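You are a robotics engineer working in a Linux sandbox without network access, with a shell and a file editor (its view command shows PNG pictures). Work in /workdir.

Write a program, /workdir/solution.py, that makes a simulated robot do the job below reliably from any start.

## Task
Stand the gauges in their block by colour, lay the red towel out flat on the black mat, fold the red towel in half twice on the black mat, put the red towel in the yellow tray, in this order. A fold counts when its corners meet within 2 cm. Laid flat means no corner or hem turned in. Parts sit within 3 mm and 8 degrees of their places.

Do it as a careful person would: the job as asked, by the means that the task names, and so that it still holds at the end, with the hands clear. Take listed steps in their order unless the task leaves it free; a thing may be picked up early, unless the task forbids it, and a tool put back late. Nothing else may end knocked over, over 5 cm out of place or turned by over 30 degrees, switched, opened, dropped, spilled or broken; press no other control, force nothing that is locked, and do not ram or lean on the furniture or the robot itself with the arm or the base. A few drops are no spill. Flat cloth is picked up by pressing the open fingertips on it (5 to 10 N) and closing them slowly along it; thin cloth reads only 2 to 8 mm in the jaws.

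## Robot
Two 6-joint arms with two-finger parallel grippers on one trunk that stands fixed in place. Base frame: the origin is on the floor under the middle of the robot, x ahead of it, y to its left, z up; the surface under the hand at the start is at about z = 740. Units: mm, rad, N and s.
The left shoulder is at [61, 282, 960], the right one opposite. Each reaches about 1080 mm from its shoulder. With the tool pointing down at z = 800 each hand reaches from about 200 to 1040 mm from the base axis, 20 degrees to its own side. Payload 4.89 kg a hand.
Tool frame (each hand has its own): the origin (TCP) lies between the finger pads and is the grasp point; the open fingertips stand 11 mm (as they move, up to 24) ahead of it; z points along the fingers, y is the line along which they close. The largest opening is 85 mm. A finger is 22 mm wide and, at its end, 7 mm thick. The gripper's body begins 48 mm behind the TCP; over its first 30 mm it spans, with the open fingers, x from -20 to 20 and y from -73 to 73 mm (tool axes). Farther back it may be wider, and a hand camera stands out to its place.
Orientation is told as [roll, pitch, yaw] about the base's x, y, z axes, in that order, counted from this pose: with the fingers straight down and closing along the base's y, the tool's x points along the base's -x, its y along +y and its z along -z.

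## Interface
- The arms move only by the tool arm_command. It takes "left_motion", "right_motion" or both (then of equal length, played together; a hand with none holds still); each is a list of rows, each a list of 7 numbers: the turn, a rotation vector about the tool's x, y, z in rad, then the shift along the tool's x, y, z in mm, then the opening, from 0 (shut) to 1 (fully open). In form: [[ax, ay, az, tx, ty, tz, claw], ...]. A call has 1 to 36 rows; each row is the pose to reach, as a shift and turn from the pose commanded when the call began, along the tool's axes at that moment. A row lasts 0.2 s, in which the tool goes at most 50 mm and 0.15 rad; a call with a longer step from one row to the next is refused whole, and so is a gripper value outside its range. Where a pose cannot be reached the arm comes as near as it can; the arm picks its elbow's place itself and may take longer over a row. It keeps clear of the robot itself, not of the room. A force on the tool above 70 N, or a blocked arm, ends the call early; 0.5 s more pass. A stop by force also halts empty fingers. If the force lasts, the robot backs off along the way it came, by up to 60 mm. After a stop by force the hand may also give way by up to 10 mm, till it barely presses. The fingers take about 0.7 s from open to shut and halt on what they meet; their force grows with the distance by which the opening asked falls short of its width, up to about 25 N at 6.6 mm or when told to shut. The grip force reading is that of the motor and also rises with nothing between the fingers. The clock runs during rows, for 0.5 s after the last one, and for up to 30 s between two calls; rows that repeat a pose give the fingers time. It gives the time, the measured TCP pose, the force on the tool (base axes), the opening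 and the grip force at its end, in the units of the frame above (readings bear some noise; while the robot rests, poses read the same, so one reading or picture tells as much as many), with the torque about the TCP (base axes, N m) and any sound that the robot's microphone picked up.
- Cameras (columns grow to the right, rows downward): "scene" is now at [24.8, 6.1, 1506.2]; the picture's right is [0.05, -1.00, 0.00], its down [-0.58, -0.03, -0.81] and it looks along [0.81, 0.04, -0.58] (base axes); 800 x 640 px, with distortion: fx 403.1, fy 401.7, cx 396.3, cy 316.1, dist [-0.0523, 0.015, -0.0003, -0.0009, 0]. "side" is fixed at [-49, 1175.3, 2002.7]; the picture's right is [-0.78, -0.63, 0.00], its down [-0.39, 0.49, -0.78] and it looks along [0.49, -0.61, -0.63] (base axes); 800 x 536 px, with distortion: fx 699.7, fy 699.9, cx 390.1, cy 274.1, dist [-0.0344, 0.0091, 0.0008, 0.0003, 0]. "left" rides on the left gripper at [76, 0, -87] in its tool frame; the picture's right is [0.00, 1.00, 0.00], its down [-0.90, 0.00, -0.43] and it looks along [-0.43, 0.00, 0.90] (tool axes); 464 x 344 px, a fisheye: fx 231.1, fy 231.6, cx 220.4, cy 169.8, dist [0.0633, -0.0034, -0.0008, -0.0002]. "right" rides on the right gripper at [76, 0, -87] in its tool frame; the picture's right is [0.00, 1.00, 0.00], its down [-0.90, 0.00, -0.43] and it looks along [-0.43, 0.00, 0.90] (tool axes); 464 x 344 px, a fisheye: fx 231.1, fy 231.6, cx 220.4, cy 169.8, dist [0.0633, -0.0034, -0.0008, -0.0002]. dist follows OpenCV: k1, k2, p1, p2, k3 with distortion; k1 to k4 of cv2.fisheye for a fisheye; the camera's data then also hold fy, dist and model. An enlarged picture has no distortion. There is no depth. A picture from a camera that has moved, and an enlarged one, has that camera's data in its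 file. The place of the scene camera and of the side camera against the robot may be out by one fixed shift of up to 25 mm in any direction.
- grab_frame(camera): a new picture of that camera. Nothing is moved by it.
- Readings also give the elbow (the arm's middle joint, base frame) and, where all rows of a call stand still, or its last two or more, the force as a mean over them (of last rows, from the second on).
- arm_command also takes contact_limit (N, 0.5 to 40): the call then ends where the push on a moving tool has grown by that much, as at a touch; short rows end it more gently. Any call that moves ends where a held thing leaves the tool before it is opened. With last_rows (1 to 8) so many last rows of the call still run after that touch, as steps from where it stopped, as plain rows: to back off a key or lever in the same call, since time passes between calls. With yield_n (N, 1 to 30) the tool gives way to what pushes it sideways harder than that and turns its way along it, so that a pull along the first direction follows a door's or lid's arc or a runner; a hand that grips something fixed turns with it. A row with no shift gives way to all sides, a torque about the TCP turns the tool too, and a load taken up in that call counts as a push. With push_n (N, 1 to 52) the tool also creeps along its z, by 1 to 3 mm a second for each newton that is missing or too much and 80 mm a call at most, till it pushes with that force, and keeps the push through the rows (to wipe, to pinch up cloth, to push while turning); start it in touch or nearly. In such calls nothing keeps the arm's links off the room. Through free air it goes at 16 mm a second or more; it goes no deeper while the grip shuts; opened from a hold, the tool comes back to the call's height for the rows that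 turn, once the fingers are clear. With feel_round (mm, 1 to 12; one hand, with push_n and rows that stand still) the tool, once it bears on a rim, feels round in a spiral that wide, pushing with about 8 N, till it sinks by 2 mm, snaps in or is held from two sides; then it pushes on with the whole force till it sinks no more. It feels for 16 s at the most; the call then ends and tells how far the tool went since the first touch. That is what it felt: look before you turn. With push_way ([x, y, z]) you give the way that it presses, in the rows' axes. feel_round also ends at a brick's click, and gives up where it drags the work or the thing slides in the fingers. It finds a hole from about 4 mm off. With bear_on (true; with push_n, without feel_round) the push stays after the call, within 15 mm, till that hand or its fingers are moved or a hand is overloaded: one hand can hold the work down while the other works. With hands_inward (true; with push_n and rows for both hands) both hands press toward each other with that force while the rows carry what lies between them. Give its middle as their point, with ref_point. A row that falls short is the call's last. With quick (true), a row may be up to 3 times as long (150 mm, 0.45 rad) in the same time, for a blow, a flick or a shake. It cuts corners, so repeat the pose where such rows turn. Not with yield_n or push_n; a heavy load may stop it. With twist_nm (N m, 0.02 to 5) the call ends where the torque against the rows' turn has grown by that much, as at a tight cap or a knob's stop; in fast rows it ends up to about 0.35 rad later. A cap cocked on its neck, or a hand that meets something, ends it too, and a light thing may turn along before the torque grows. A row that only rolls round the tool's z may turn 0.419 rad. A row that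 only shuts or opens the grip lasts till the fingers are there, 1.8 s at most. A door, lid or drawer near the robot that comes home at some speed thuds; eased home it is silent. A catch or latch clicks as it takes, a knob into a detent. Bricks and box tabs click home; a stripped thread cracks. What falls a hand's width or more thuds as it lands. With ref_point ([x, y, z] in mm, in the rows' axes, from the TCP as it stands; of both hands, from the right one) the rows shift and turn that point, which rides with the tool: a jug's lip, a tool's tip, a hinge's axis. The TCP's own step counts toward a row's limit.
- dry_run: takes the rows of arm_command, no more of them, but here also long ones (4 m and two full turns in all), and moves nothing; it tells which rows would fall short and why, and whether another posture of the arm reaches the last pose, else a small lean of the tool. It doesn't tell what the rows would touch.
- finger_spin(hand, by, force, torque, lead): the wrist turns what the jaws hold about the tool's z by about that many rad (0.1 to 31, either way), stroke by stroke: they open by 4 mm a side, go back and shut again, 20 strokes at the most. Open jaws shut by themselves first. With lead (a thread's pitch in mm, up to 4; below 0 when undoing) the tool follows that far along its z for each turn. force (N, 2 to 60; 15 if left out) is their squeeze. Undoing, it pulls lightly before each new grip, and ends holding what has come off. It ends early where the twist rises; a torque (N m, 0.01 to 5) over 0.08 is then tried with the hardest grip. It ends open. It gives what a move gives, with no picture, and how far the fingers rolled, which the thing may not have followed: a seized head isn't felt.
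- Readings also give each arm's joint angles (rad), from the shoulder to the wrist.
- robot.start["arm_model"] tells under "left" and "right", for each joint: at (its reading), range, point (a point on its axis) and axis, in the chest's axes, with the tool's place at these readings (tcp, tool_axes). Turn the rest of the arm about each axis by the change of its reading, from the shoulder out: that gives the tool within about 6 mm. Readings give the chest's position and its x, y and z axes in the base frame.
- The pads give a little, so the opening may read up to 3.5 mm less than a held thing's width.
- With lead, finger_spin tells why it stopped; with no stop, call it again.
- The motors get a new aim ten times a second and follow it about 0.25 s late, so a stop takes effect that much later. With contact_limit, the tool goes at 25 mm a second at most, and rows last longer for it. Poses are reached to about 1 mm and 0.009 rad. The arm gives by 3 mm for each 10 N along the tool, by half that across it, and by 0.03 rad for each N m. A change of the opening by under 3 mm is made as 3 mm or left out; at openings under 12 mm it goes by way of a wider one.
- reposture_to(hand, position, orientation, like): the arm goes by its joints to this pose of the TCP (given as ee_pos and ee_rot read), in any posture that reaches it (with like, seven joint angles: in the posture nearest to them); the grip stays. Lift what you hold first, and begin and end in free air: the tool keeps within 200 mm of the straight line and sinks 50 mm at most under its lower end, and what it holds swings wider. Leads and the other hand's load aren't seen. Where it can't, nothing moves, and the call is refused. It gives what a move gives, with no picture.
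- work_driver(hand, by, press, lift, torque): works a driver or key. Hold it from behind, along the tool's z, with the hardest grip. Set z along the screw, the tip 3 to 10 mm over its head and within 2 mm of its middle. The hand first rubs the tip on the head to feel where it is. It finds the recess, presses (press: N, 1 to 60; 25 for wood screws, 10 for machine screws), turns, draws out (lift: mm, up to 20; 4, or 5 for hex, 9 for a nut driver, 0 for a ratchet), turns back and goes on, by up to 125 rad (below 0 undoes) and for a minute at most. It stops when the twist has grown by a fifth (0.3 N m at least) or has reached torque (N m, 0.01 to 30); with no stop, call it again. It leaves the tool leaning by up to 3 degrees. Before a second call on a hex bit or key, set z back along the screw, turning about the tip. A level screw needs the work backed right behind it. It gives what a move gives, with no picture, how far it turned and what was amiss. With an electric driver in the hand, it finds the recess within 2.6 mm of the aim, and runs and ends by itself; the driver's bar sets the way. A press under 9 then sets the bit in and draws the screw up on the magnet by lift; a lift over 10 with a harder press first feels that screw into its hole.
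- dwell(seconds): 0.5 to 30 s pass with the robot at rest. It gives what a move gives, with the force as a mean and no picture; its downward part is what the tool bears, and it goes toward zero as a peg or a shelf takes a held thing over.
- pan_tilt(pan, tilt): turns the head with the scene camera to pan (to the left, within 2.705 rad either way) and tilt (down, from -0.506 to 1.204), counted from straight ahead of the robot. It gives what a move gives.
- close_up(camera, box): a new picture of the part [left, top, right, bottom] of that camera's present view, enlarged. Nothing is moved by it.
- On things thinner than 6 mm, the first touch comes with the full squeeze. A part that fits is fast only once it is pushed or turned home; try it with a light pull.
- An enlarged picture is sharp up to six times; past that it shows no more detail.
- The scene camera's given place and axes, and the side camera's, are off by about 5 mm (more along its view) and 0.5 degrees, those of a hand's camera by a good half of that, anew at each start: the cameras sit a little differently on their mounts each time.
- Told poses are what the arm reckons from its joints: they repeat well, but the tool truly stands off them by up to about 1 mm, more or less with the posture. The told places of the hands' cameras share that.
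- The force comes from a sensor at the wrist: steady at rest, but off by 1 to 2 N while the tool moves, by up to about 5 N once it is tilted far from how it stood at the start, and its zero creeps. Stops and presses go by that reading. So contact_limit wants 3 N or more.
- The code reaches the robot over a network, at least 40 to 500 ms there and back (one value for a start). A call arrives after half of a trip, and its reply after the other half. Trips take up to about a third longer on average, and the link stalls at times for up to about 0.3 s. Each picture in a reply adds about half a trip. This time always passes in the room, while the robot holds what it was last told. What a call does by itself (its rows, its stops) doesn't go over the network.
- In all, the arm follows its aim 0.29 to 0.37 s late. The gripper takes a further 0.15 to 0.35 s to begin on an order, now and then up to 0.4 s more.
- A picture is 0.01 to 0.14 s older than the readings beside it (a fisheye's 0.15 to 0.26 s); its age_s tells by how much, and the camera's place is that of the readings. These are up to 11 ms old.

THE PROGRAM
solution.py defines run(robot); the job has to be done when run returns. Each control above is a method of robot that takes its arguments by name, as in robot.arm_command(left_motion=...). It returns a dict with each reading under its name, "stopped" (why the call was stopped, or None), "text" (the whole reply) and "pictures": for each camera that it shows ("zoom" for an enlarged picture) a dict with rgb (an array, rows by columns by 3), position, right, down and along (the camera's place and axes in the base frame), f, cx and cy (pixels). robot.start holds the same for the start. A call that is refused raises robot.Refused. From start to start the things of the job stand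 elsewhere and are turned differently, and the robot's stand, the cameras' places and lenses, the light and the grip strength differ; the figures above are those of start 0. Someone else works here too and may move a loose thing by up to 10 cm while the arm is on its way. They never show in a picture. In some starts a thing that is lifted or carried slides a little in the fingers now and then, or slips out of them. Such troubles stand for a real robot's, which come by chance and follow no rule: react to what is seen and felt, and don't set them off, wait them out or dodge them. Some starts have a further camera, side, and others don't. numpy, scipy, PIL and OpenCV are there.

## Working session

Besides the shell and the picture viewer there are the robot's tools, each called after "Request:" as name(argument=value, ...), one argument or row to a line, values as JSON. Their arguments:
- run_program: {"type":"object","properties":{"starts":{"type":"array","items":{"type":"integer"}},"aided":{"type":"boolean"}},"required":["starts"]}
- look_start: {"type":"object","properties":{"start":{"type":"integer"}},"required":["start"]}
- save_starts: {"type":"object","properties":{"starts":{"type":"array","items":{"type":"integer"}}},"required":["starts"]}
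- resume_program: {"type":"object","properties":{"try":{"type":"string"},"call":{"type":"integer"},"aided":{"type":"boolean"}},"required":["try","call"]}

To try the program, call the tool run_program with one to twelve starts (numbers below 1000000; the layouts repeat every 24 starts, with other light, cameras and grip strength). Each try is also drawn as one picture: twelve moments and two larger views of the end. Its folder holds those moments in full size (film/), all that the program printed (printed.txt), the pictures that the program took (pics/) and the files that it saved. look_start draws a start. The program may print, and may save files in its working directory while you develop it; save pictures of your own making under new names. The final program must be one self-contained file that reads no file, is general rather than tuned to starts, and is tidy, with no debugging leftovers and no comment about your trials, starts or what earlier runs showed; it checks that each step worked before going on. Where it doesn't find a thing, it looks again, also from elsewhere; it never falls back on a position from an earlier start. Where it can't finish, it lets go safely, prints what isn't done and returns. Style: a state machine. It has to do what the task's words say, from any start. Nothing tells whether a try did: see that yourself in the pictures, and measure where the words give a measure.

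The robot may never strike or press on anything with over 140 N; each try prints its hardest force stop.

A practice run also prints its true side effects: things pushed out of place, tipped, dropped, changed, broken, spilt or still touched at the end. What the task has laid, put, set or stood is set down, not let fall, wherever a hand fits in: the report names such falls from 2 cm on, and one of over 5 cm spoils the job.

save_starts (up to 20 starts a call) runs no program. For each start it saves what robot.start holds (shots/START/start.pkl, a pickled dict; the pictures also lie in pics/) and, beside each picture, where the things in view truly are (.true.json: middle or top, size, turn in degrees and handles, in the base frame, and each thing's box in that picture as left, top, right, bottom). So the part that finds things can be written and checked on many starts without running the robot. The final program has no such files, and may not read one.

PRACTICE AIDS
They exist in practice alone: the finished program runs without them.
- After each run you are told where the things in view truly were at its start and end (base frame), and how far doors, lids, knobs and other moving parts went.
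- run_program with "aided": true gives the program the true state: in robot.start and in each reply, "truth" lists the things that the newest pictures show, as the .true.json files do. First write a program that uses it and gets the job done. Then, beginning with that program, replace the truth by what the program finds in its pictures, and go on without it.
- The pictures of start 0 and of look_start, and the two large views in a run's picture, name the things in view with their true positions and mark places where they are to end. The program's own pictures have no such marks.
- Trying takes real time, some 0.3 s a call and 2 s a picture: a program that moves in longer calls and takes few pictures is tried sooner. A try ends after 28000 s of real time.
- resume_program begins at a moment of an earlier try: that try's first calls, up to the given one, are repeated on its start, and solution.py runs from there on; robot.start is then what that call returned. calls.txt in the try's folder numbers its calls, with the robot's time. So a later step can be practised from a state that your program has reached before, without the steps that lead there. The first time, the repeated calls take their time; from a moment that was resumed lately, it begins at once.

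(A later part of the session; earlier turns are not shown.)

```bash
cd /workdir && cat src/55_towel_work.py
```

```text
# ---------------------------------------------------------------- working with the towel

TRAIL = 92.0
RIGHT_REACH = 1072.0
HALF_BELOW_GRIP = 138.0
OVERHANG = 28.0
FOLD_YAW = -0.42
FOLD_AXES = turn(UP, FOLD_YAW)
PACKET_GRIPS = ((24, 76.0), (26, FULL_OPEN))
# The way of the fingertips that lays down a towel hanging double, as (onwards, height above the mat):
# the hems slide from their first touch on, so that none turns under.
FOLD_COURSE = ((0, 175), (0, 175), (0, 151), (40, 138), (78, 119), (116, 88), (152, 50), (178, 26), (200, 18))
# The way of the end that is turned over in the second fold, as (share of the way, height, turn).
# It comes down early, so that the crease does not roll past the middle.
FLIP_COURSE = ((0.0, 14, 0.15), (0.05, 40, 0.7), (0.15, 68, 1.15), (0.3, 95, 1.5), (0.5, 98, 1.95), (0.65, 73, 2.4),
               (0.8, 44, 2.8), (0.9, 27, 3.0), (1.0, 18, np.pi))
FLIP_SHORTFALL = FOLD_AXES @ (-1.0, 2.5, 0.0)


class TowelWork(ClothHands):
    """Spreads the towel on the mat, folds it twice and lays it in the tray."""

    def __init__(self, rig):
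        super().__init__(rig)
        self.mat = self.tray = None
        self.misses = self.pulls = 0
        self.touched = np.zeros(4, int)

    # -- looking

    def look_around(self):
        self.park(*HANDS)
        return self.rig.look("scene")

    def find_mat(self):
        """Find the mat from the head, measure it with the left hand, and correct the head's place by it."""
        rough = find_mat(self.look_around(), (680, -350), (1020, 400))
        if rough is None:
            raise Retry("the black mat is not in sight")
        self.mat = find_mat(self.overhead("left", rough, 250), rough[:2] - 60, rough[:2] + 60)
        if self.mat is None:
            raise Retry("the black mat is not in clear view")
        self.rig.seat["scene"][:3] += self.rig.views["scene"].axes.T @ (self.mat - rough)
        self.edge = find_table_edge(self.overhead("left", self.mat - AHEAD * (MAT_HALF + 40), 140), self.mat)
        log('mat', rough, self.mat, truth(None, 'black mat'), 'edge', self.edge)

    def find_tray(self):
        """Find the tray from the head; the hands have to be parked."""
        self.measure_tray(Outline(self.rig.look("scene"), "yellow", (650, -850), (1400, self.mat[1]), TRAY_LEVEL))

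    def measure_tray(self, outline):
        self.obstacles["tray"] = self.tray = Tray(outline)

    def find_towel(self):
        """The towel's outline, wherever it lies on the table."""
        rough = Outline(self.look_around(), "towel", (520, -850), (1300, 750), TABLE + 8)
        low, high = rough.points.min(0), rough.points.max(0)
        hand = "left" if rough.middle[1] > self.mat[1] - 220 else "right"
        return self.watch(hand, (low + high) / 2, max(150.0, (high - low)[0] / 2 + 35, (high - low)[1] / 2))

    def watch_mat(self, centre, half=205):
        self.park("right")
        return self.watch("left", centre, half)

    # -- opening the towel

    def caught(self, success):
        self.misses = 0 if success else self.misses + 1
        if not success:
            raise Retry("the fingers did not catch the towel")

    def trail(self, corners):
        """Hang the towel from a corner and draw it over the table; returns its outline, and its tail."""
        grips = [corner for corner in corners if self.corner_grip("right", corner, self.misses)]
        if not grips:
            raise Retry("the towel is out of reach")
        self.park("left")
        corner = grips[self.misses // 2 % len(grips)]
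        self.caught(self.pinch({"right": self.corner_grip("right", corner, self.misses)}, 10.0))
        y = min(self.mat[1], 30.0)
        self.move_tips({"right": [vec(self.tips("right")[:2], 950)]}, 40)
        self.yaw["right"] = np.pi / 2 + self.twist["right"]
        self.move_tips({"right": [vec(720, self.tips("right")[1], 1190), vec(730, y + 110, 1190)]}, 40, 3)
        self.move_tips({"right": [vec(740, y + 20, 1055), vec(750, y - 130, 895), vec(760, y - 310, 770)]}, 25, 2)
        outline = self.watch("left", vec(770, y - 50), 195)
        tail = int(norm(outline.points - self.tips("right")).argmax())
        log('tail', norm(outline.at(tail) - self.tips('right')))
        return outline, tail

    def take_corner(self, outline):
        """Get one of the towel's own corners into the right hand: only then does it trail at full length."""
        corners = sorted(outline.corners(), key=lambda c: c.flaw)
        for last in (False, False, True):
            outline, tail = self.trail(corners)
            if last or norm(outline.at(tail) - self.tips("right")) > 1.18 * TOWEL_SIDE:
                return outline, tail
            self.release("right")
            corners = sorted(outline.corners(), key=lambda c: norm(c.place - outline.at(tail)) + 8 * c.flaw)

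    def next_corner(self, outline, trailing=None):
        """The corner that is most likely next to the held one, and how doubtful that is."""
        held = self.tips("right")

        def doubt(corner):
            reach = held - corner.place
            astray = 0 if trailing is None else 10 * max(0.0, 0.6 + unit(reach) @ trailing)
            return (corner.flaw + abs(norm(reach[:2]) - TOWEL_SIDE + 25) / 25
                    + norm(corner.sides - unit(reach)).min() / 0.4 + astray)
        corner = min(outline.corners(), key=doubt)
        log('next corner', corner.place, corner.flaw, doubt(corner), norm(held - corner.place))
        return corner, doubt(corner)

    def swing_out(self, outline, tail):
        """Lift a hem near the tail too, and lay the towel so that a corner next to the held one trails."""
        held, options = self.tips("right"), []
        for sense in (1, -1):
            index = tail + sense * np.arange(45, 160, 5)
            outward = outline.normals[index % len(outline.points)]
            facing = np.sum(outward * unit(outline.at(index) - held), axis=1)
            good = int(np.cumprod(facing > 0.45).sum())
            k = max(good - 8, 0)
            options.append((min(good, 15) - sense * 2, outline.at(index[k]), -outward[k]))
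        _, point, inward = max(options, key=lambda option: option[0])
        log('hem options', [(o[0], o[1].round()) for o in options])
        yaw = -0.5 + wrap(heading(inward) + 0.5, np.pi)
        self.caught(self.pinch({"left": (point + inward * 18, yaw, 50.0)}))
        span, y = norm(self.tips("left") - self.tips("right")) - 8, self.mat[1] - 10
        self.move_tips({hand: [vec(self.tips(hand)[:2], 880)] for hand in HANDS})
        self.sweep(span, y, [(650, 1060), (650, 1060), (650, 1020), (760, 920), (890, 810), (940, 772)])
        self.release("left")
        return self.watch("left", vec(790, y + 10), 195)

    def sweep(self, span, y, course, step=25.0):
        """Carry the held edge, span wide, along a course of (x, z)."""
        self.move_tips({hand: [vec(x, y + SIDE[hand] * span / 2, z) for x, z in course] for hand in HANDS},
                       step, 2)

    def open_up(self, outline):
        """From any heap to two neighbouring corners in the hands."""
        outline, tail = self.take_corner(outline)
        (corner, doubt), trailing = self.next_corner(outline), None
        if doubt > 2.0 or not self.corner_grip("left", corner, 0):
            outline, trailing = self.swing_out(outline, tail), -AHEAD
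        for size in range(len(CORNER_GRIPS)):
            grip = self.corner_grip("left", self.next_corner(outline, trailing)[0], size)
            if grip and self.pinch({"left": grip}):
                return
            self.release("left")
            outline = self.watch("left", outline.middle, 195)
        raise Retry("the fingers did not catch a second corner")

    def best_hem(self, outline, sideways=False):
        """Two clean corners within reach with a straight hem between them, and the side on which the towel lies.

        With sideways it is a hem by which the towel comes to lie a quarter turn round.
        """
        corners, hems = outline.corners(), []
        for a, b in itertools.permutations(corners, 2):
            length, along = norm(b.place - a.place), unit(b.place - a.place)
            run = (b.index - a.index) % len(outline.points)
            if not 0.8 * TOWEL_SIDE < length < 1.07 * TOWEL_SIDE or run > 1.2 * length:
                continue
            inward = np.cross(UP, along)
            flaw = ((a.flaw + b.flaw) / 2 + abs(length - TOWEL_SIDE + 8) / 30
                    + outline.line(a.index + 10, a.index + run - 10)[2] / 10
                    + (norm(a.sides[0] - along) + norm(b.sides[1] + along)) / 0.7)
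            ends = [copy.copy(a), copy.copy(b)]
            ends[0].inward, ends[1].inward = unit(inward + along), unit(inward - along)
            for body, pair in ((1, ends), (-1, ends[::-1])):
                crossed = along[1] * body + 1
                if outline.area < 0.6 * TOWEL_SIDE ** 2 and (body < 0 or crossed > 0.3):
                    continue
                if sideways and crossed < 0.6:
                    continue
                if flaw < 4.1 and crossed < 1.25 and all(self.corner_grip(h, c, 0, body) for h, c in zip(HANDS, pair)):
                    hems.append((flaw + crossed / 3 + sideways * (2 * (body < 0) + along[0]), pair, body))
        log('hems', [(round(p[0], 1), p[2], p[1][0].place[:2].round().tolist(), p[1][1].place[:2].round().tolist()) for p in hems])
        return min(hems, key=lambda hem: hem[0])[1:] if hems else None

    def take_hem(self, pair, body):
        self.park("left")
        grips = {hand: self.corner_grip(hand, corner, self.misses, body) for hand, corner in zip(HANDS, pair)}
        self.caught(all(grips.values()) and self.pinch(grips))

    def stretch(self, body, untwist):
        """Hang the towel from the held hem and draw that taut; returns the share of the towel that shows."""
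        rig, top = self.rig, vec(780, self.mat[1], 1100)
        for hand in HANDS:
            self.yaw[hand] = heading(AHEAD * body - LEFT * SIDE[hand]) + self.twist[hand]
        self.yaw["right"] += untwist
        self.sweep(215, top[1], [top[::2]], 35)
        rig.move({hand: [(rig.aim[hand][0] + LEFT * SIDE[hand] * 52, None, None)] for hand in HANDS},
                 step=3, contact_limit=3)
        area = hanging_area(rig.zoom("scene", box_around(top - UP * 170, vec(0, 220, 200))), top)
        log('stretched', self.tips("left")[1] - self.tips("right")[1] - 5, untwist, area, rig.force('left'), rig.force('right'), tnote())
        return area

    def lay_out(self, body):
        """Stretch the held hem, turning a twist out of it, and draw the towel onto the mat; returns the outline."""
        x, y = self.mat[:2]
        self.move_tips({hand: [vec(self.tips(hand)[:2], 880)] for hand in HANDS})
        areas = {}
        for untwist in (0.0, -np.pi / 2, np.pi / 2):
            areas[untwist] = self.stretch(body, untwist)
            if not 0.42 < max(areas.values()) < 0.8:
                break
        if max(areas.values()) > areas[untwist] + 0.02:
            self.stretch(body, max(areas, key=areas.get))
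        span = self.tips("left")[1] - self.tips("right")[1] - 5
        first = x + (160 if body > 0 else -215)
        self.sweep(span, y, [(first - body * along, z) for along, z in (
            (0, 1090), (0, 1090), (0, 1045), (45, 1024), (130, 950), (250, 828), (310, 774), (360, 760))])
        self.release(*HANDS)
        self.pulls, self.touched = 0, np.zeros(4, int)
        return self.watch_mat(vec(first - body * 215, y))

    # -- smoothing

    def is_flat(self, quad):
        log('quad', quad.corners[:, :2].round().tolist(), 'len', quad.lengths.round(), 'gap', norm(quad.gaps).round(), 'bulge', quad.bulge,
            'rough', (1000 * np.array([quad.outline.roughness(c) for c in quad.corners])).round(1))
        return (quad.outline.whole and quad.outline.area > 0.975 * TOWEL_SIDE ** 2
                and quad.lengths.min() > TOWEL_SIDE - 9 and quad.bulge < 9 and norm(quad.gaps).max() < 7.5)

    def is_placed(self, quad):
        return (abs(quad.yaw) < 0.3 and abs(quad.corners - self.mat)[:, :2].max() < MAT_HALF - 4
                and quad.centre[0] < self.mat[0] + 25)

    def can_smooth(self, quad):
        """Whether drawing the towel to and fro along the mat may be enough to flatten it."""
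        missing = abs(quad.missing() @ turn(UP, quad.yaw))
        return (quad.outline.area > 0.84 * TOWEL_SIDE ** 2 and abs(quad.yaw) < 0.25
                and self.pulls < (6 if self.is_flat(quad) else 4) and abs(quad.centre - self.mat)[1] < 70
                and missing[:, 0].max() < 60 and missing[:, 1].max() < np.interp(self.pulls, (0, 1, 3), (40, 25, 16)))

    def smooth(self, quad):
        """Press on two corners and draw the towel over the mat, which turns out what lies under it."""
        onwards = quad.centre[0] < self.mat[0] - 15
        goal = self.mat + AHEAD * (-8 if self.is_flat(quad) else 14 if onwards else -40)
        length = np.clip(abs(goal - quad.centre)[0], 30, 100)
        shift = vec(length if onwards else -length, np.clip((goal - quad.centre)[1], -length / 4, length / 4), 0)
        swing = turn(UP, -np.clip(quad.yaw, -length / 900, length / 900))
        ends = quad.corners[[0, 3] if onwards else [1, 2]] - quad.gaps[[0, 3] if onwards else [1, 2]]
        spread = unit(ends[0] - ends[1]) * np.clip((TOWEL_SIDE - norm(ends[0] - ends[1])) / 2, 1, 10)
        starts = ends + unit(quad.centre - ends) * 27
        stops = quad.centre + shift + (starts - quad.centre) @ swing.T + [spread, -spread]
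        log('smooth', shift, spread, quad.missing()[:, :2].round().tolist())
        self.pulls += 1
        self.rub(dict(zip(HANDS, zip(starts, stops))))
        return self.watch_mat(quad.centre + shift)

    def is_open(self, quad):
        """Whether nothing but the tips of the corners can be amiss."""
        return quad.outline.area > 0.965 * TOWEL_SIDE ** 2 and quad.lengths.min() > TOWEL_SIDE - 10

    def blunt_corners(self, quad):
        """The corners of an open towel whose tips may stand up or be turned in, and have not been seen to."""
        gaps = norm(quad.gaps)
        return [k for k in range(4) if self.is_open(quad) and 30 > gaps[k] > (6.0, 7.5, 99.0)[self.touched[k]]
                and quad.corners[k, 0] > self.edge + 15]

    def turn_out(self, quad):
        """Brush blunt corners outwards and press them flat."""
        strokes = {}
        for k in self.blunt_corners(quad):
            corner, inward = quad.corners[k], unit(quad.centre - quad.corners[k])
            if HANDS[k // 2] not in strokes:
                strokes[HANDS[k // 2]] = (corner + inward * 70, corner + inward * 13)
                self.touched[k] += 1
        log('turn out', True, list(strokes), norm(quad.gaps).round())
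        self.park(*(hand for hand in HANDS if hand not in strokes))
        self.rub(strokes, brush=True)
        return self.watch_mat(quad.centre)

    def curl(self, quad):
        """How far the tip of the far right corner stands up, which shows only from the side.

        That corner gets to hang over the table's edge, where a curled tip would be folded in.
        """
        middle = quad.corners[3] + unit(quad.centre - quad.corners[3]) * 40
        self.rig.travel("right", *viewpoint(middle, 300, 1.1, 0.8), FULL_OPEN, settle=2)
        view = self.rig.zoom("right", box_around(middle, vec(95, 95, 0)))
        gap = norm(Quad(Outline(view, "towel", middle[:2] - 90, middle[:2] + 90)).gaps[3])
        log('curl', float(gap), tnote())
        return gap

    # -- folding

    def fold_once(self, quad):
        """Lift the middles of the side hems, so that the halves hang together, and lay them on the mat.

        They are laid askew, with the right corners over the table's edge. The right hand keeps its hold.
        """
        sides = dict(zip(HANDS, (quad.side(1), quad.side(3))))
        across = unit(sides["left"][0] - sides["right"][0])
        self.caught(self.pinch({hand: (middle - across * SIDE[hand] * 22, heading(-across * SIDE[hand]), 46.0)
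                                for hand, (middle, _) in sides.items()}, 3.0))
        span = norm(self.tips("left") - self.tips("right")) - 1
        self.move_tips({hand: [vec(self.tips(hand)[:2], 925)] for hand in HANDS}, 25)
        self.yaw = {hand: FOLD_YAW - SIDE[hand] * np.pi / 2 for hand in HANDS}
        corner = vec(self.edge - OVERHANG, np.clip(self.mat[1] - 150, -200, -50), MAT_TOP)
        first = corner + FOLD_AXES @ (HALF_BELOW_GRIP - FOLD_COURSE[-1][0], TOWEL_SIDE / 2, 0)
        self.move_tips({hand: [first + FOLD_AXES @ (along, SIDE[hand] * span / 2, up) for along, up in FOLD_COURSE]
                        for hand in HANDS}, 25, 2)
        log('halves', terr(1), tnote())
        self.release("left")
        return self.watch("left", corner + FOLD_AXES @ (60, 205, 0), 205)

    def hem_corners(self, outline):
        """Where the hems of the towel that is folded once meet its left and its right side."""
        origin = self.tips("right") * [1, 1, 0]
        points, normals = (outline.points - origin) @ FOLD_AXES, outline.normals @ FOLD_AXES
        hem = (normals[:, 0] < -0.9) & (outline.points[:, 0] > self.edge + 4) & (points[:, 0] < -80)
        band = abs(points[:, 0] + HALF_BELOW_GRIP - 52) < 14
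        line = np.polyfit(points[hem, 1], points[hem, 0], 1)
        ends = [np.median(points[band & (normals[:, 1] * SIDE[hand] > 0.7), 1]) for hand in HANDS]
        return np.array([origin + FOLD_AXES @ (np.polyval(line, end), end, MAT_TOP) for end in ends])

    def is_folded_once(self, outline):
        corners = self.hem_corners(outline)
        lengths = ((self.tips("right") - corners) @ FOLD_AXES)[:, 0]
        log('once', terr(1), corners[:, :2], lengths, norm(corners[0] - corners[1]), round(outline.area / TOWEL_SIDE ** 2, 3), tnote())
        return abs(lengths - HALF_BELOW_GRIP - 4).max() < 11 and abs(norm(corners[0] - corners[1]) - TOWEL_SIDE + 2) < 10

    def clamp_corners(self, y):
        """Close the left hand's fingers, from above and below, on the corners that hang over the table's edge."""
        rig, opening = self.rig, 70.0
        x = self.edge - 60
        rig.move({"left": [(vec(x, y + 200, 960), None, None), (vec(x, y + 120, 900), LEVEL_TOOL, opening),
                           (vec(x, y, 790), None, None), (vec(x, y, MAT_TOP), None, None)]}, step=40, settle=2)
        goal = vec(self.edge - 4 - tip_ahead(0), y, MAT_TOP)
        rig.go("left", goal, LEVEL_TOOL, step=8, settle=2)
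        if norm(rig.measured("left")[0] - goal) > 3:
            raise Retry("a hand did not get to the towel")
        rig.move({"left": [(None, None, opening * share) for share in vec(np.linspace(1, 0, 7)[1:], 0, 0, 0)]})
        log('clamped', rig.measured('left')[0], rig.width('left'), rig.force('left'), tnote())
        return rig.width("left") > 1.7

    def clamp_pose(self, spot, angle):
        """The pose that holds the clamped corners at a spot, turned over by an angle and tipped clear of the table."""
        turned = turn(FOLD_AXES[:, 0], -angle) @ LEVEL_TOOL
        for pitch in np.arange(0, 1.2, 0.03):
            axes = turn(unit(np.cross(UP, turned[:, 2])), pitch) @ turned
            place = spot - axes[:, 2] * tip_ahead(0)
            points = hand_points(RUB_OPENING) @ axes.T + place
            if np.all((points[:, 2] > MAT_TOP + 5) | (points[:, 0] < self.edge - 3)):
                break
        return place, axes, None

    def fold_again(self, outline):
        """Turn the right end, held by its corners and its crease, over onto the left end."""
        rig, corners, across = self.rig, self.hem_corners(outline), FOLD_AXES[:, 1]
        self.caught(self.clamp_corners(corners[1, 1] + 6))
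        held = np.array([rig.measured("left")[0] + AHEAD * tip_ahead(0), self.tips("right")])
        held[:, 2] = MAT_TOP
        ways = 2 * ((corners.mean(0) - held) @ across)[:, None] * across - FLIP_SHORTFALL
        paths = {hand: [] for hand in HANDS}
        for share, up, angle in FLIP_COURSE:
            near, far = held + ways * share + UP * up
            paths["left"].append(self.clamp_pose(near, angle))
            paths["right"].append((*fingertips_at("right", far - UP * 6 * share, FOLD_YAW + np.pi / 2 - angle), None))
        self.carry(rig.rows(paths, 20, 2))
        log('laid', terr(2), rig.width('left'), rig.measured('left')[0] - paths['left'][-1][0], rig.measured('right')[0] - paths['right'][-1][0], tnote())
        self.release("right", opening=30.0)
        log('far released', terr(2), tnote())
        rig.squeeze("left", RUB_OPENING)
        log('unclamped', terr(2), tnote())
        place, axes = rig.aim["left"]
        rig.move({"left": [(place - axes[:, 2] * 40, None, None)]}, step=5)
        log('withdrawn', terr(2), tnote())
        return self.watch_mat(corners[0] + FOLD_AXES @ (82, -82, 0), 130)

    def is_folded_twice(self, quad, handled):
        """Whether this is the packet of four layers; once it has been handled it may be less square."""
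        log('twice', terr(2), quad.corners[:, :2].round().tolist(), 'len', quad.lengths.round(), 'gap', norm(quad.gaps).round(), 'bulge', quad.bulge, round(quad.outline.area / TOWEL_SIDE ** 2, 3), tnote())
        slack = 2.2 if handled else 1.0
        return (abs(quad.outline.area / TOWEL_SIDE ** 2 - 0.26) < 0.035 * slack and quad.bulge < 20 * slack
                and abs(quad.lengths - TOWEL_SIDE / 2).max() < 24 * slack)

    # -- the tray

    def watch_tray(self):
        """The tray's outline, seen by the left hand's camera, which stays clear of the right arm's way."""
        near = self.tray.centre
        sight = near - vec(860, self.mat[1] + 140, 1080)
        place, axes = viewpoint(near, norm(sight), heading(sight), np.arctan2(norm(sight[:2]), -sight[2]))
        if norm(self.rig.aim["left"][0] - place) > 30:
            self.rig.travel("left", place, axes, FULL_OPEN, settle=2)
        view = self.rig.zoom("left", box_around(near, vec(230, 230, 0)))
        return Outline(view, "yellow", near[:2] - 290, near[:2] + 290, TRAY_LEVEL)

    def take_packet(self, quad):
        """Pinch the packet's closed corner from both sides."""
        out = unit(quad.corners[3] - quad.corners[1])
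        inset, opening = PACKET_GRIPS[self.misses % len(PACKET_GRIPS)]
        corner = quad.corners[3] - quad.gaps[3] / 2
        self.caught(self.pinch({"right": (vec((corner - out * inset)[:2], MAT_TOP), heading(out), opening)}, 9.0))
        log('regrip', self.rig.width('right'), terr(2), tnote())

    def course_to_tray(self):
        """Fingertip spots and yaws that draw the packet along its diagonal until it lies in the tray."""
        tray, out = self.tray, way(self.yaw["right"])
        first, last = self.tips("right") - out * TRAIL, tray.centre - tray.inward * 5
        diagonal = heading(tray.inward) - np.pi / 4
        final = way(diagonal + np.clip(wrap(heading(last - first) - diagonal), -0.08, 0.03))
        nearer = -way(heading(tray.inward) - np.clip(2 * (heading(tray.inward) - bearing_of("right", last)), 0, 0.7))
        while norm((last + final * TRAIL)[:2] - (60, -420)) > RIGHT_REACH:
            last = last + nearer
        bow, t = norm((last - first)[:2]) * 0.3, np.linspace(0, 1, 201)[:, None]
        curve = ((1 - t) ** 3 * first + 3 * (1 - t) ** 2 * t * (first + out * bow)
                 + 3 * (1 - t) * t ** 2 * (last - final * bow * 1.5) + t ** 3 * last) * [1, 1, 0]
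        course = []
        for middle, ahead in zip(curve[10::10], unit(np.gradient(curve, axis=0))[10::10]):
            spot, yaw = middle + ahead * TRAIL, heading(ahead)
            spot -= way(bearing_of("right", spot)) * max(0.0, norm(spot[:2] - (60, -420)) - RIGHT_REACH)
            spot[2] = MAT_TOP + min(np.interp(tray.spread(spot) - TRAY_HALF, (20, 75), (56, 20)),
                                    np.interp(norm(middle - curve[-1]), (0, 50, 140, 220), (20, 28, 44, 56)))
            for _ in range(15):
                place, axes = fingertips_at("right", spot, yaw)
                if tray.distance(hand_points(0.0) @ axes.T + place).min() > 9:
                    break
                spot = spot + UP * 2
            course.append((spot, yaw))
        return course

    def draw(self, course):
        self.carry(self.rig.rows({"right": [(*fingertips_at("right", *point), None) for point in course]}, 15, 2))
        self.yaw["right"] = course[-1][1]

    def stow(self, quad):
        """Take the packet by its closed corner and draw it over the rim into the tray."""
        self.measure_tray(self.watch_tray())
        self.take_packet(quad)
        course = self.course_to_tray()
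        outside = max(1, sum(self.tray.spread(spot) > TRAY_HALF for spot, _ in course))
        self.draw(course[:outside])
        log('at rim', terr(2), tnote())
        course, seen = course[outside:], self.watch_tray()
        if self.tray.has_moved(seen):
            self.measure_tray(seen)
            course = self.course_to_tray()
        self.draw(course)
        log('in tray', terr(2), self.tips('right'), norm(split(self.rig.measured('right')[1])[1]), self.rig.force('right'), tnote())
        self.release("right", opening=30.0)
        self.park("left")
        return self.watch("right", self.tray.centre, 165)

    def is_stowed(self, outline):
        quad = Quad(outline)
        log('stowed', terr(2), self.tray.spread(outline.points).max(), 'len', quad.lengths.round(), 'gap', norm(quad.gaps).round(), 'bulge', quad.bulge, round(outline.area / TOWEL_SIDE ** 2, 3))
        return self.tray.spread(outline.points).max() < TRAY_HALF + 12
```

```bash
cd /workdir && cat src/60_job.py src/main.py src/dev_hook.py; cat dev/ed.py
```

```text
# ---------------------------------------------------------------- the job

class Job:
    """A state machine: each state is a method that does one step, checks it and returns the next state."""

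    STEPS = ("the gauges are not all standing in their block", "the towel has not been laid out flat",
             "the towel is not folded twice", "the towel is not in the tray")
    PATIENCE = 1200.0
    # The curl that a corner may have after the towel has been turned so many times.
    CURL_LIMITS = (7.5, 8.5, 10.0, 10.0, np.inf)

    def __init__(self, robot):
        self.rig = Rig(robot)
        self.gauges, self.towel = GaugeWork(self.rig), TowelWork(self.rig)
        self.outline, self.body = None, 1
        self.done = self.hem_tries = self.turns = 0
        # For each state: how often it may be entered, and where to go on if it meets something unexpected.
        self.states = {
            self.find_places: (3, self.find_places),
            self.survey_gauges: (25, self.survey_gauges),
            self.move_gauge: (50, self.survey_gauges),
            self.check_gauges: (5, self.survey_gauges),
            self.find_towel: (40, self.find_towel),
            self.judge_towel: (150, self.find_towel),
            self.open_towel: (22, self.find_towel),
            self.lay_towel: (22, self.find_towel),
            self.smooth_towel: (70, self.find_towel),
            self.turn_out_corners: (40, self.find_towel),
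            self.check_corner: (12, self.find_towel),
            self.turn_towel: (5, self.find_towel),
            self.fold_once: (7, self.find_towel),
            self.fold_again: (6, self.find_towel),
            self.judge_packet: (12, self.find_towel),
            self.find_packet: (8, self.find_packet),
            self.stow_towel: (8, self.find_packet),
            self.check_tray: (6, self.find_packet)}

    def run(self, state=None):
        state, visits = state or self.find_places, dict.fromkeys(self.states, 0)
        while state is not None:
            limit, fallback = self.states[state]
            visits[state] += 1
            if visits[state] > limit:
                raise Failed(f"the step {state.__name__} keeps going wrong")
            log('STATE', state.__name__)
            try:
                state = state()
            except (Retry, ValueError, self.rig.robot.Refused) as trouble:
                log('RETRY', trouble, '' if isinstance(trouble, Retry) else _tb.format_exc())
                self.let_go()
                state = fallback

    def let_go(self):
        """Lower whatever the hands may hold until it rests, open them and lift them clear."""
        rig = self.rig
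        rig.aim = {hand: rig.measured(hand) for hand in HANDS}
        shut = [hand for hand in HANDS if rig.opening[hand] == 0]
        high = [hand for hand in shut if rig.aim[hand][0][2] > 820]
        if high:
            shift = AHEAD * max(0.0, 730 - min(rig.aim[hand][0][0] for hand in high))
            rig.move({hand: [(rig.aim[hand][0] + shift, None, None),
                             (vec((rig.aim[hand][0] + shift)[:2], min(rig.aim[hand][0][2], 880)), None, None)]
                      for hand in high}, step=30)
        if shut:
            rig.move({hand: [(vec(rig.aim[hand][0][:2], TABLE + 42 - 30 * (rig.width(hand) > 13)), None, None)]
                      for hand in shut}, step=5, contact_limit=4)
            rig.move({hand: [(None, None, min(FULL_OPEN, rig.width(hand) + 36))] for hand in shut}, settle=6)
        low = [hand for hand in HANDS if rig.aim[hand][0][2] < 850]
        if low:
            backs = {hand: rig.aim[hand][0] - rig.aim[hand][1][:, 2] * 45 for hand in low}
            rig.move({hand: [(back, None, None), (vec(back[:2], 890), None, None)] for hand, back in backs.items()},
                     step=20)

    # -- the gauges

    def find_places(self):
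        rig, towel = self.rig, self.towel
        towel.park(*HANDS)
        rig.call("pan_tilt", pan=0.0, tilt=0.72)
        scene = rig.look("scene")
        rig.balance("scene", scene, (620, -500), (1050, 550))
        rig.balance("right", rig.views["right"], (600, -700), (1050, 700))
        self.gauges.find_block(scene)
        towel.find_mat()
        towel.park(*HANDS)
        towel.find_tray()
        towel.obstacles["block"] = self.gauges.block
        return self.survey_gauges

    def survey_gauges(self):
        self.gauges.survey()
        return self.move_gauge

    def move_gauge(self):
        gauge = self.gauges.choose()
        if gauge is None:
            return self.check_gauges
        self.gauges.handle(gauge)
        return self.move_gauge

    def check_gauges(self):
        if not self.gauges.check_block():
            return self.survey_gauges
        self.towel.obstacles.update(self.gauges.gauges)
        if self.gauges.stand:
            self.towel.obstacles["stand"] = self.gauges.stand
        self.done = 1
        return self.find_towel

    # -- the towel

    def find_towel(self):
        self.outline = self.towel.find_towel()
        return self.judge_towel

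    def judge_towel(self):
        quad, self.done = Quad(self.outline), 1
        flat = self.towel.is_flat(quad)
        if self.towel.blunt_corners(quad):
            return self.turn_out_corners
        if flat and self.towel.is_placed(quad):
            self.done, self.hem_tries = 2, 0
            return self.check_corner
        return self.smooth_towel if self.towel.can_smooth(quad) else self.open_towel

    def open_towel(self):
        if self.rig.now["clock"] > self.PATIENCE:
            raise Failed("the towel has taken too long")
        dog_eared = self.towel.touched.max() > 1
        hem = self.hem_tries < 3 and not dog_eared and self.towel.best_hem(self.outline)
        if hem:
            self.body, self.hem_tries = hem[1], self.hem_tries + 1
            self.towel.take_hem(*hem)
        else:
            self.towel.open_up(self.outline)
            self.body, self.hem_tries = 1, 0
        return self.lay_towel

    def lay_towel(self):
        self.outline = self.towel.lay_out(self.body)
        return self.judge_towel

    def smooth_towel(self):
        self.outline = self.towel.smooth(Quad(self.outline))
        return self.judge_towel

    def turn_out_corners(self):
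        self.outline = self.towel.turn_out(Quad(self.outline))
        return self.judge_towel

    def check_corner(self):
        in_time = self.rig.now["clock"] < self.PATIENCE - 200
        curled = in_time and self.towel.curl(Quad(self.outline)) > self.CURL_LIMITS[self.turns]
        return self.turn_towel if curled else self.fold_once

    def turn_towel(self):
        self.turns += 1
        hem = self.towel.best_hem(self.outline, sideways=True)
        if not hem:
            return self.fold_once
        self.body = hem[1]
        self.towel.take_hem(*hem)
        return self.lay_towel

    def fold_once(self):
        self.outline = self.towel.fold_once(Quad(self.outline))
        if not self.towel.is_folded_once(self.outline):
            raise Retry("the halves do not lie evenly")
        return self.fold_again

    def fold_again(self):
        self.outline = self.towel.fold_again(self.outline)
        return self.judge_packet

    def judge_packet(self):
        if not self.towel.is_folded_twice(Quad(self.outline), self.done == 3):
            return self.judge_towel
        self.done = 3
        return self.stow_towel

    def find_packet(self):
        self.towel.park(*HANDS)
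        self.towel.find_tray()
        self.outline = self.towel.find_towel()
        return self.check_tray if self.towel.tray.spread(self.outline.middle) < TRAY_HALF else self.judge_packet

    def stow_towel(self):
        self.outline = self.towel.stow(Quad(self.outline))
        return self.check_tray

    def check_tray(self):
        if not self.towel.is_stowed(self.outline):
            return self.find_towel
        self.towel.park(*HANDS)
        self.done = 4
        return None


def run(robot):
    job = Job(robot)
    try:
        job.run()
    except Failed as trouble:
        job.let_go()
        job.towel.park(*HANDS)
        print(f"Stopped, since {trouble}. Not done: {'; '.join(Job.STEPS[job.done:])}.")


# ---- development only
import time as _time, pickle as _pickle, traceback as _tb, os as _os
_REC = []
_T0 = _time.time()
def log(*a):
    with open('log.txt', 'a') as f:
        f.write(f"[{_REC[-1]['n'] if _REC else 0} t={_REC[-1]['reply'].get('clock') if _REC else 0} w={_time.time()-_T0:.0f}] " + ' '.join(np.array2string(x, precision=2, suppress_small=True, separator=',').replace('\n', '') if isinstance(x, np.ndarray) else (f'{x:.2f}' if isinstance(x, float) else str(x)) for x in a) + '\n')
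def truth(rig, name=None):
    for r in reversed(_REC):
        t = r['reply'].get('truth') or []
        t = t.get('things', []) if isinstance(t, dict) else t
        for x in t:
            if x['name'] == name: return x
class _Spy:
    def __init__(s, robot):
        s._r = robot; s.start = robot.start; s.Refused = robot.Refused; s._keep('start', {}, robot.start)
    def _keep(s, name, args, reply):
        r = {k: v for k, v in reply.items() if k != 'pictures'}
        r['pictures'] = {c: {k: (cv2.imencode('.png', v)[1] if k == 'rgb' and _KEEP else None if k == 'rgb' else v) for k, v in p.items()} for c, p in reply.get('pictures', {}).items()}
        _REC.append(dict(n=len(_REC), name=name, args=args, reply=r, wall=_time.time() - _T0))
    def __getattr__(s, name):
        def f(**a):
            r = getattr(s._r, name)(**a); s._keep(name, a, r); return r
        return f
_KEEP = False
_run = run
def run(robot):
    try:
        _run(_Spy(robot))
    except Exception:
        log(_tb.format_exc()); print(_tb.format_exc()[-600:])
    finally:
        _pickle.dump(_REC, open('rec.pkl', 'wb'))
def describe(rig, g, colour=None):
    t = truth(rig, (colour or (g.colour if g else '')) + ' pin gauge')
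    out = [] if g is None else [g.centre, 'tilt', float(np.degrees(g.tilt)), 'head', float(np.degrees(heading(g.axis))), 'score', float(g.score)]
    if t: out += ['| true', (g.centre - g.axis * 10 - t['centre']) if g else np.array(t['centre']), t['tilt']]
    return out or [None]
def tnote():
    t = truth(None, 'red towel')
    return f"| {np.array(t['own_corners']).astype(int).tolist()} {t['lies_open']}".replace(', ', ',') if t else ''
def terr(n):
    t = truth(None, 'red towel')
    if not t: return ''
    c = np.array(t['own_corners'], float); d = norm(c[:, None] - c[None])
    return f"ERR{n}={d.max() if n == 2 else min(max(d[0,1],d[2,3]),max(d[0,3],d[1,2])):.0f}"
def sub(f,a,b):
    f=F.get(f,f); s=open(f).read(); assert s.count(a)>=1,(f,a); open(f,'w').write(s.replace(a,b,1))
def cut(f,a,b,new):
    f=F.get(f,f); s=open(f).read(); i=s.index(a); j=s.index(b,i) if b else len(s); open(f,'w').write(s[:i]+new+s[j:])
F=dict(B='src/10_base.py',GV='src/20_gauge_vision.py',G='src/30_gauge_work.py',V='src/40_towel_vision.py',H='src/50_towel_work.py',W='src/55_towel_work.py',J='src/60_job.py')
```

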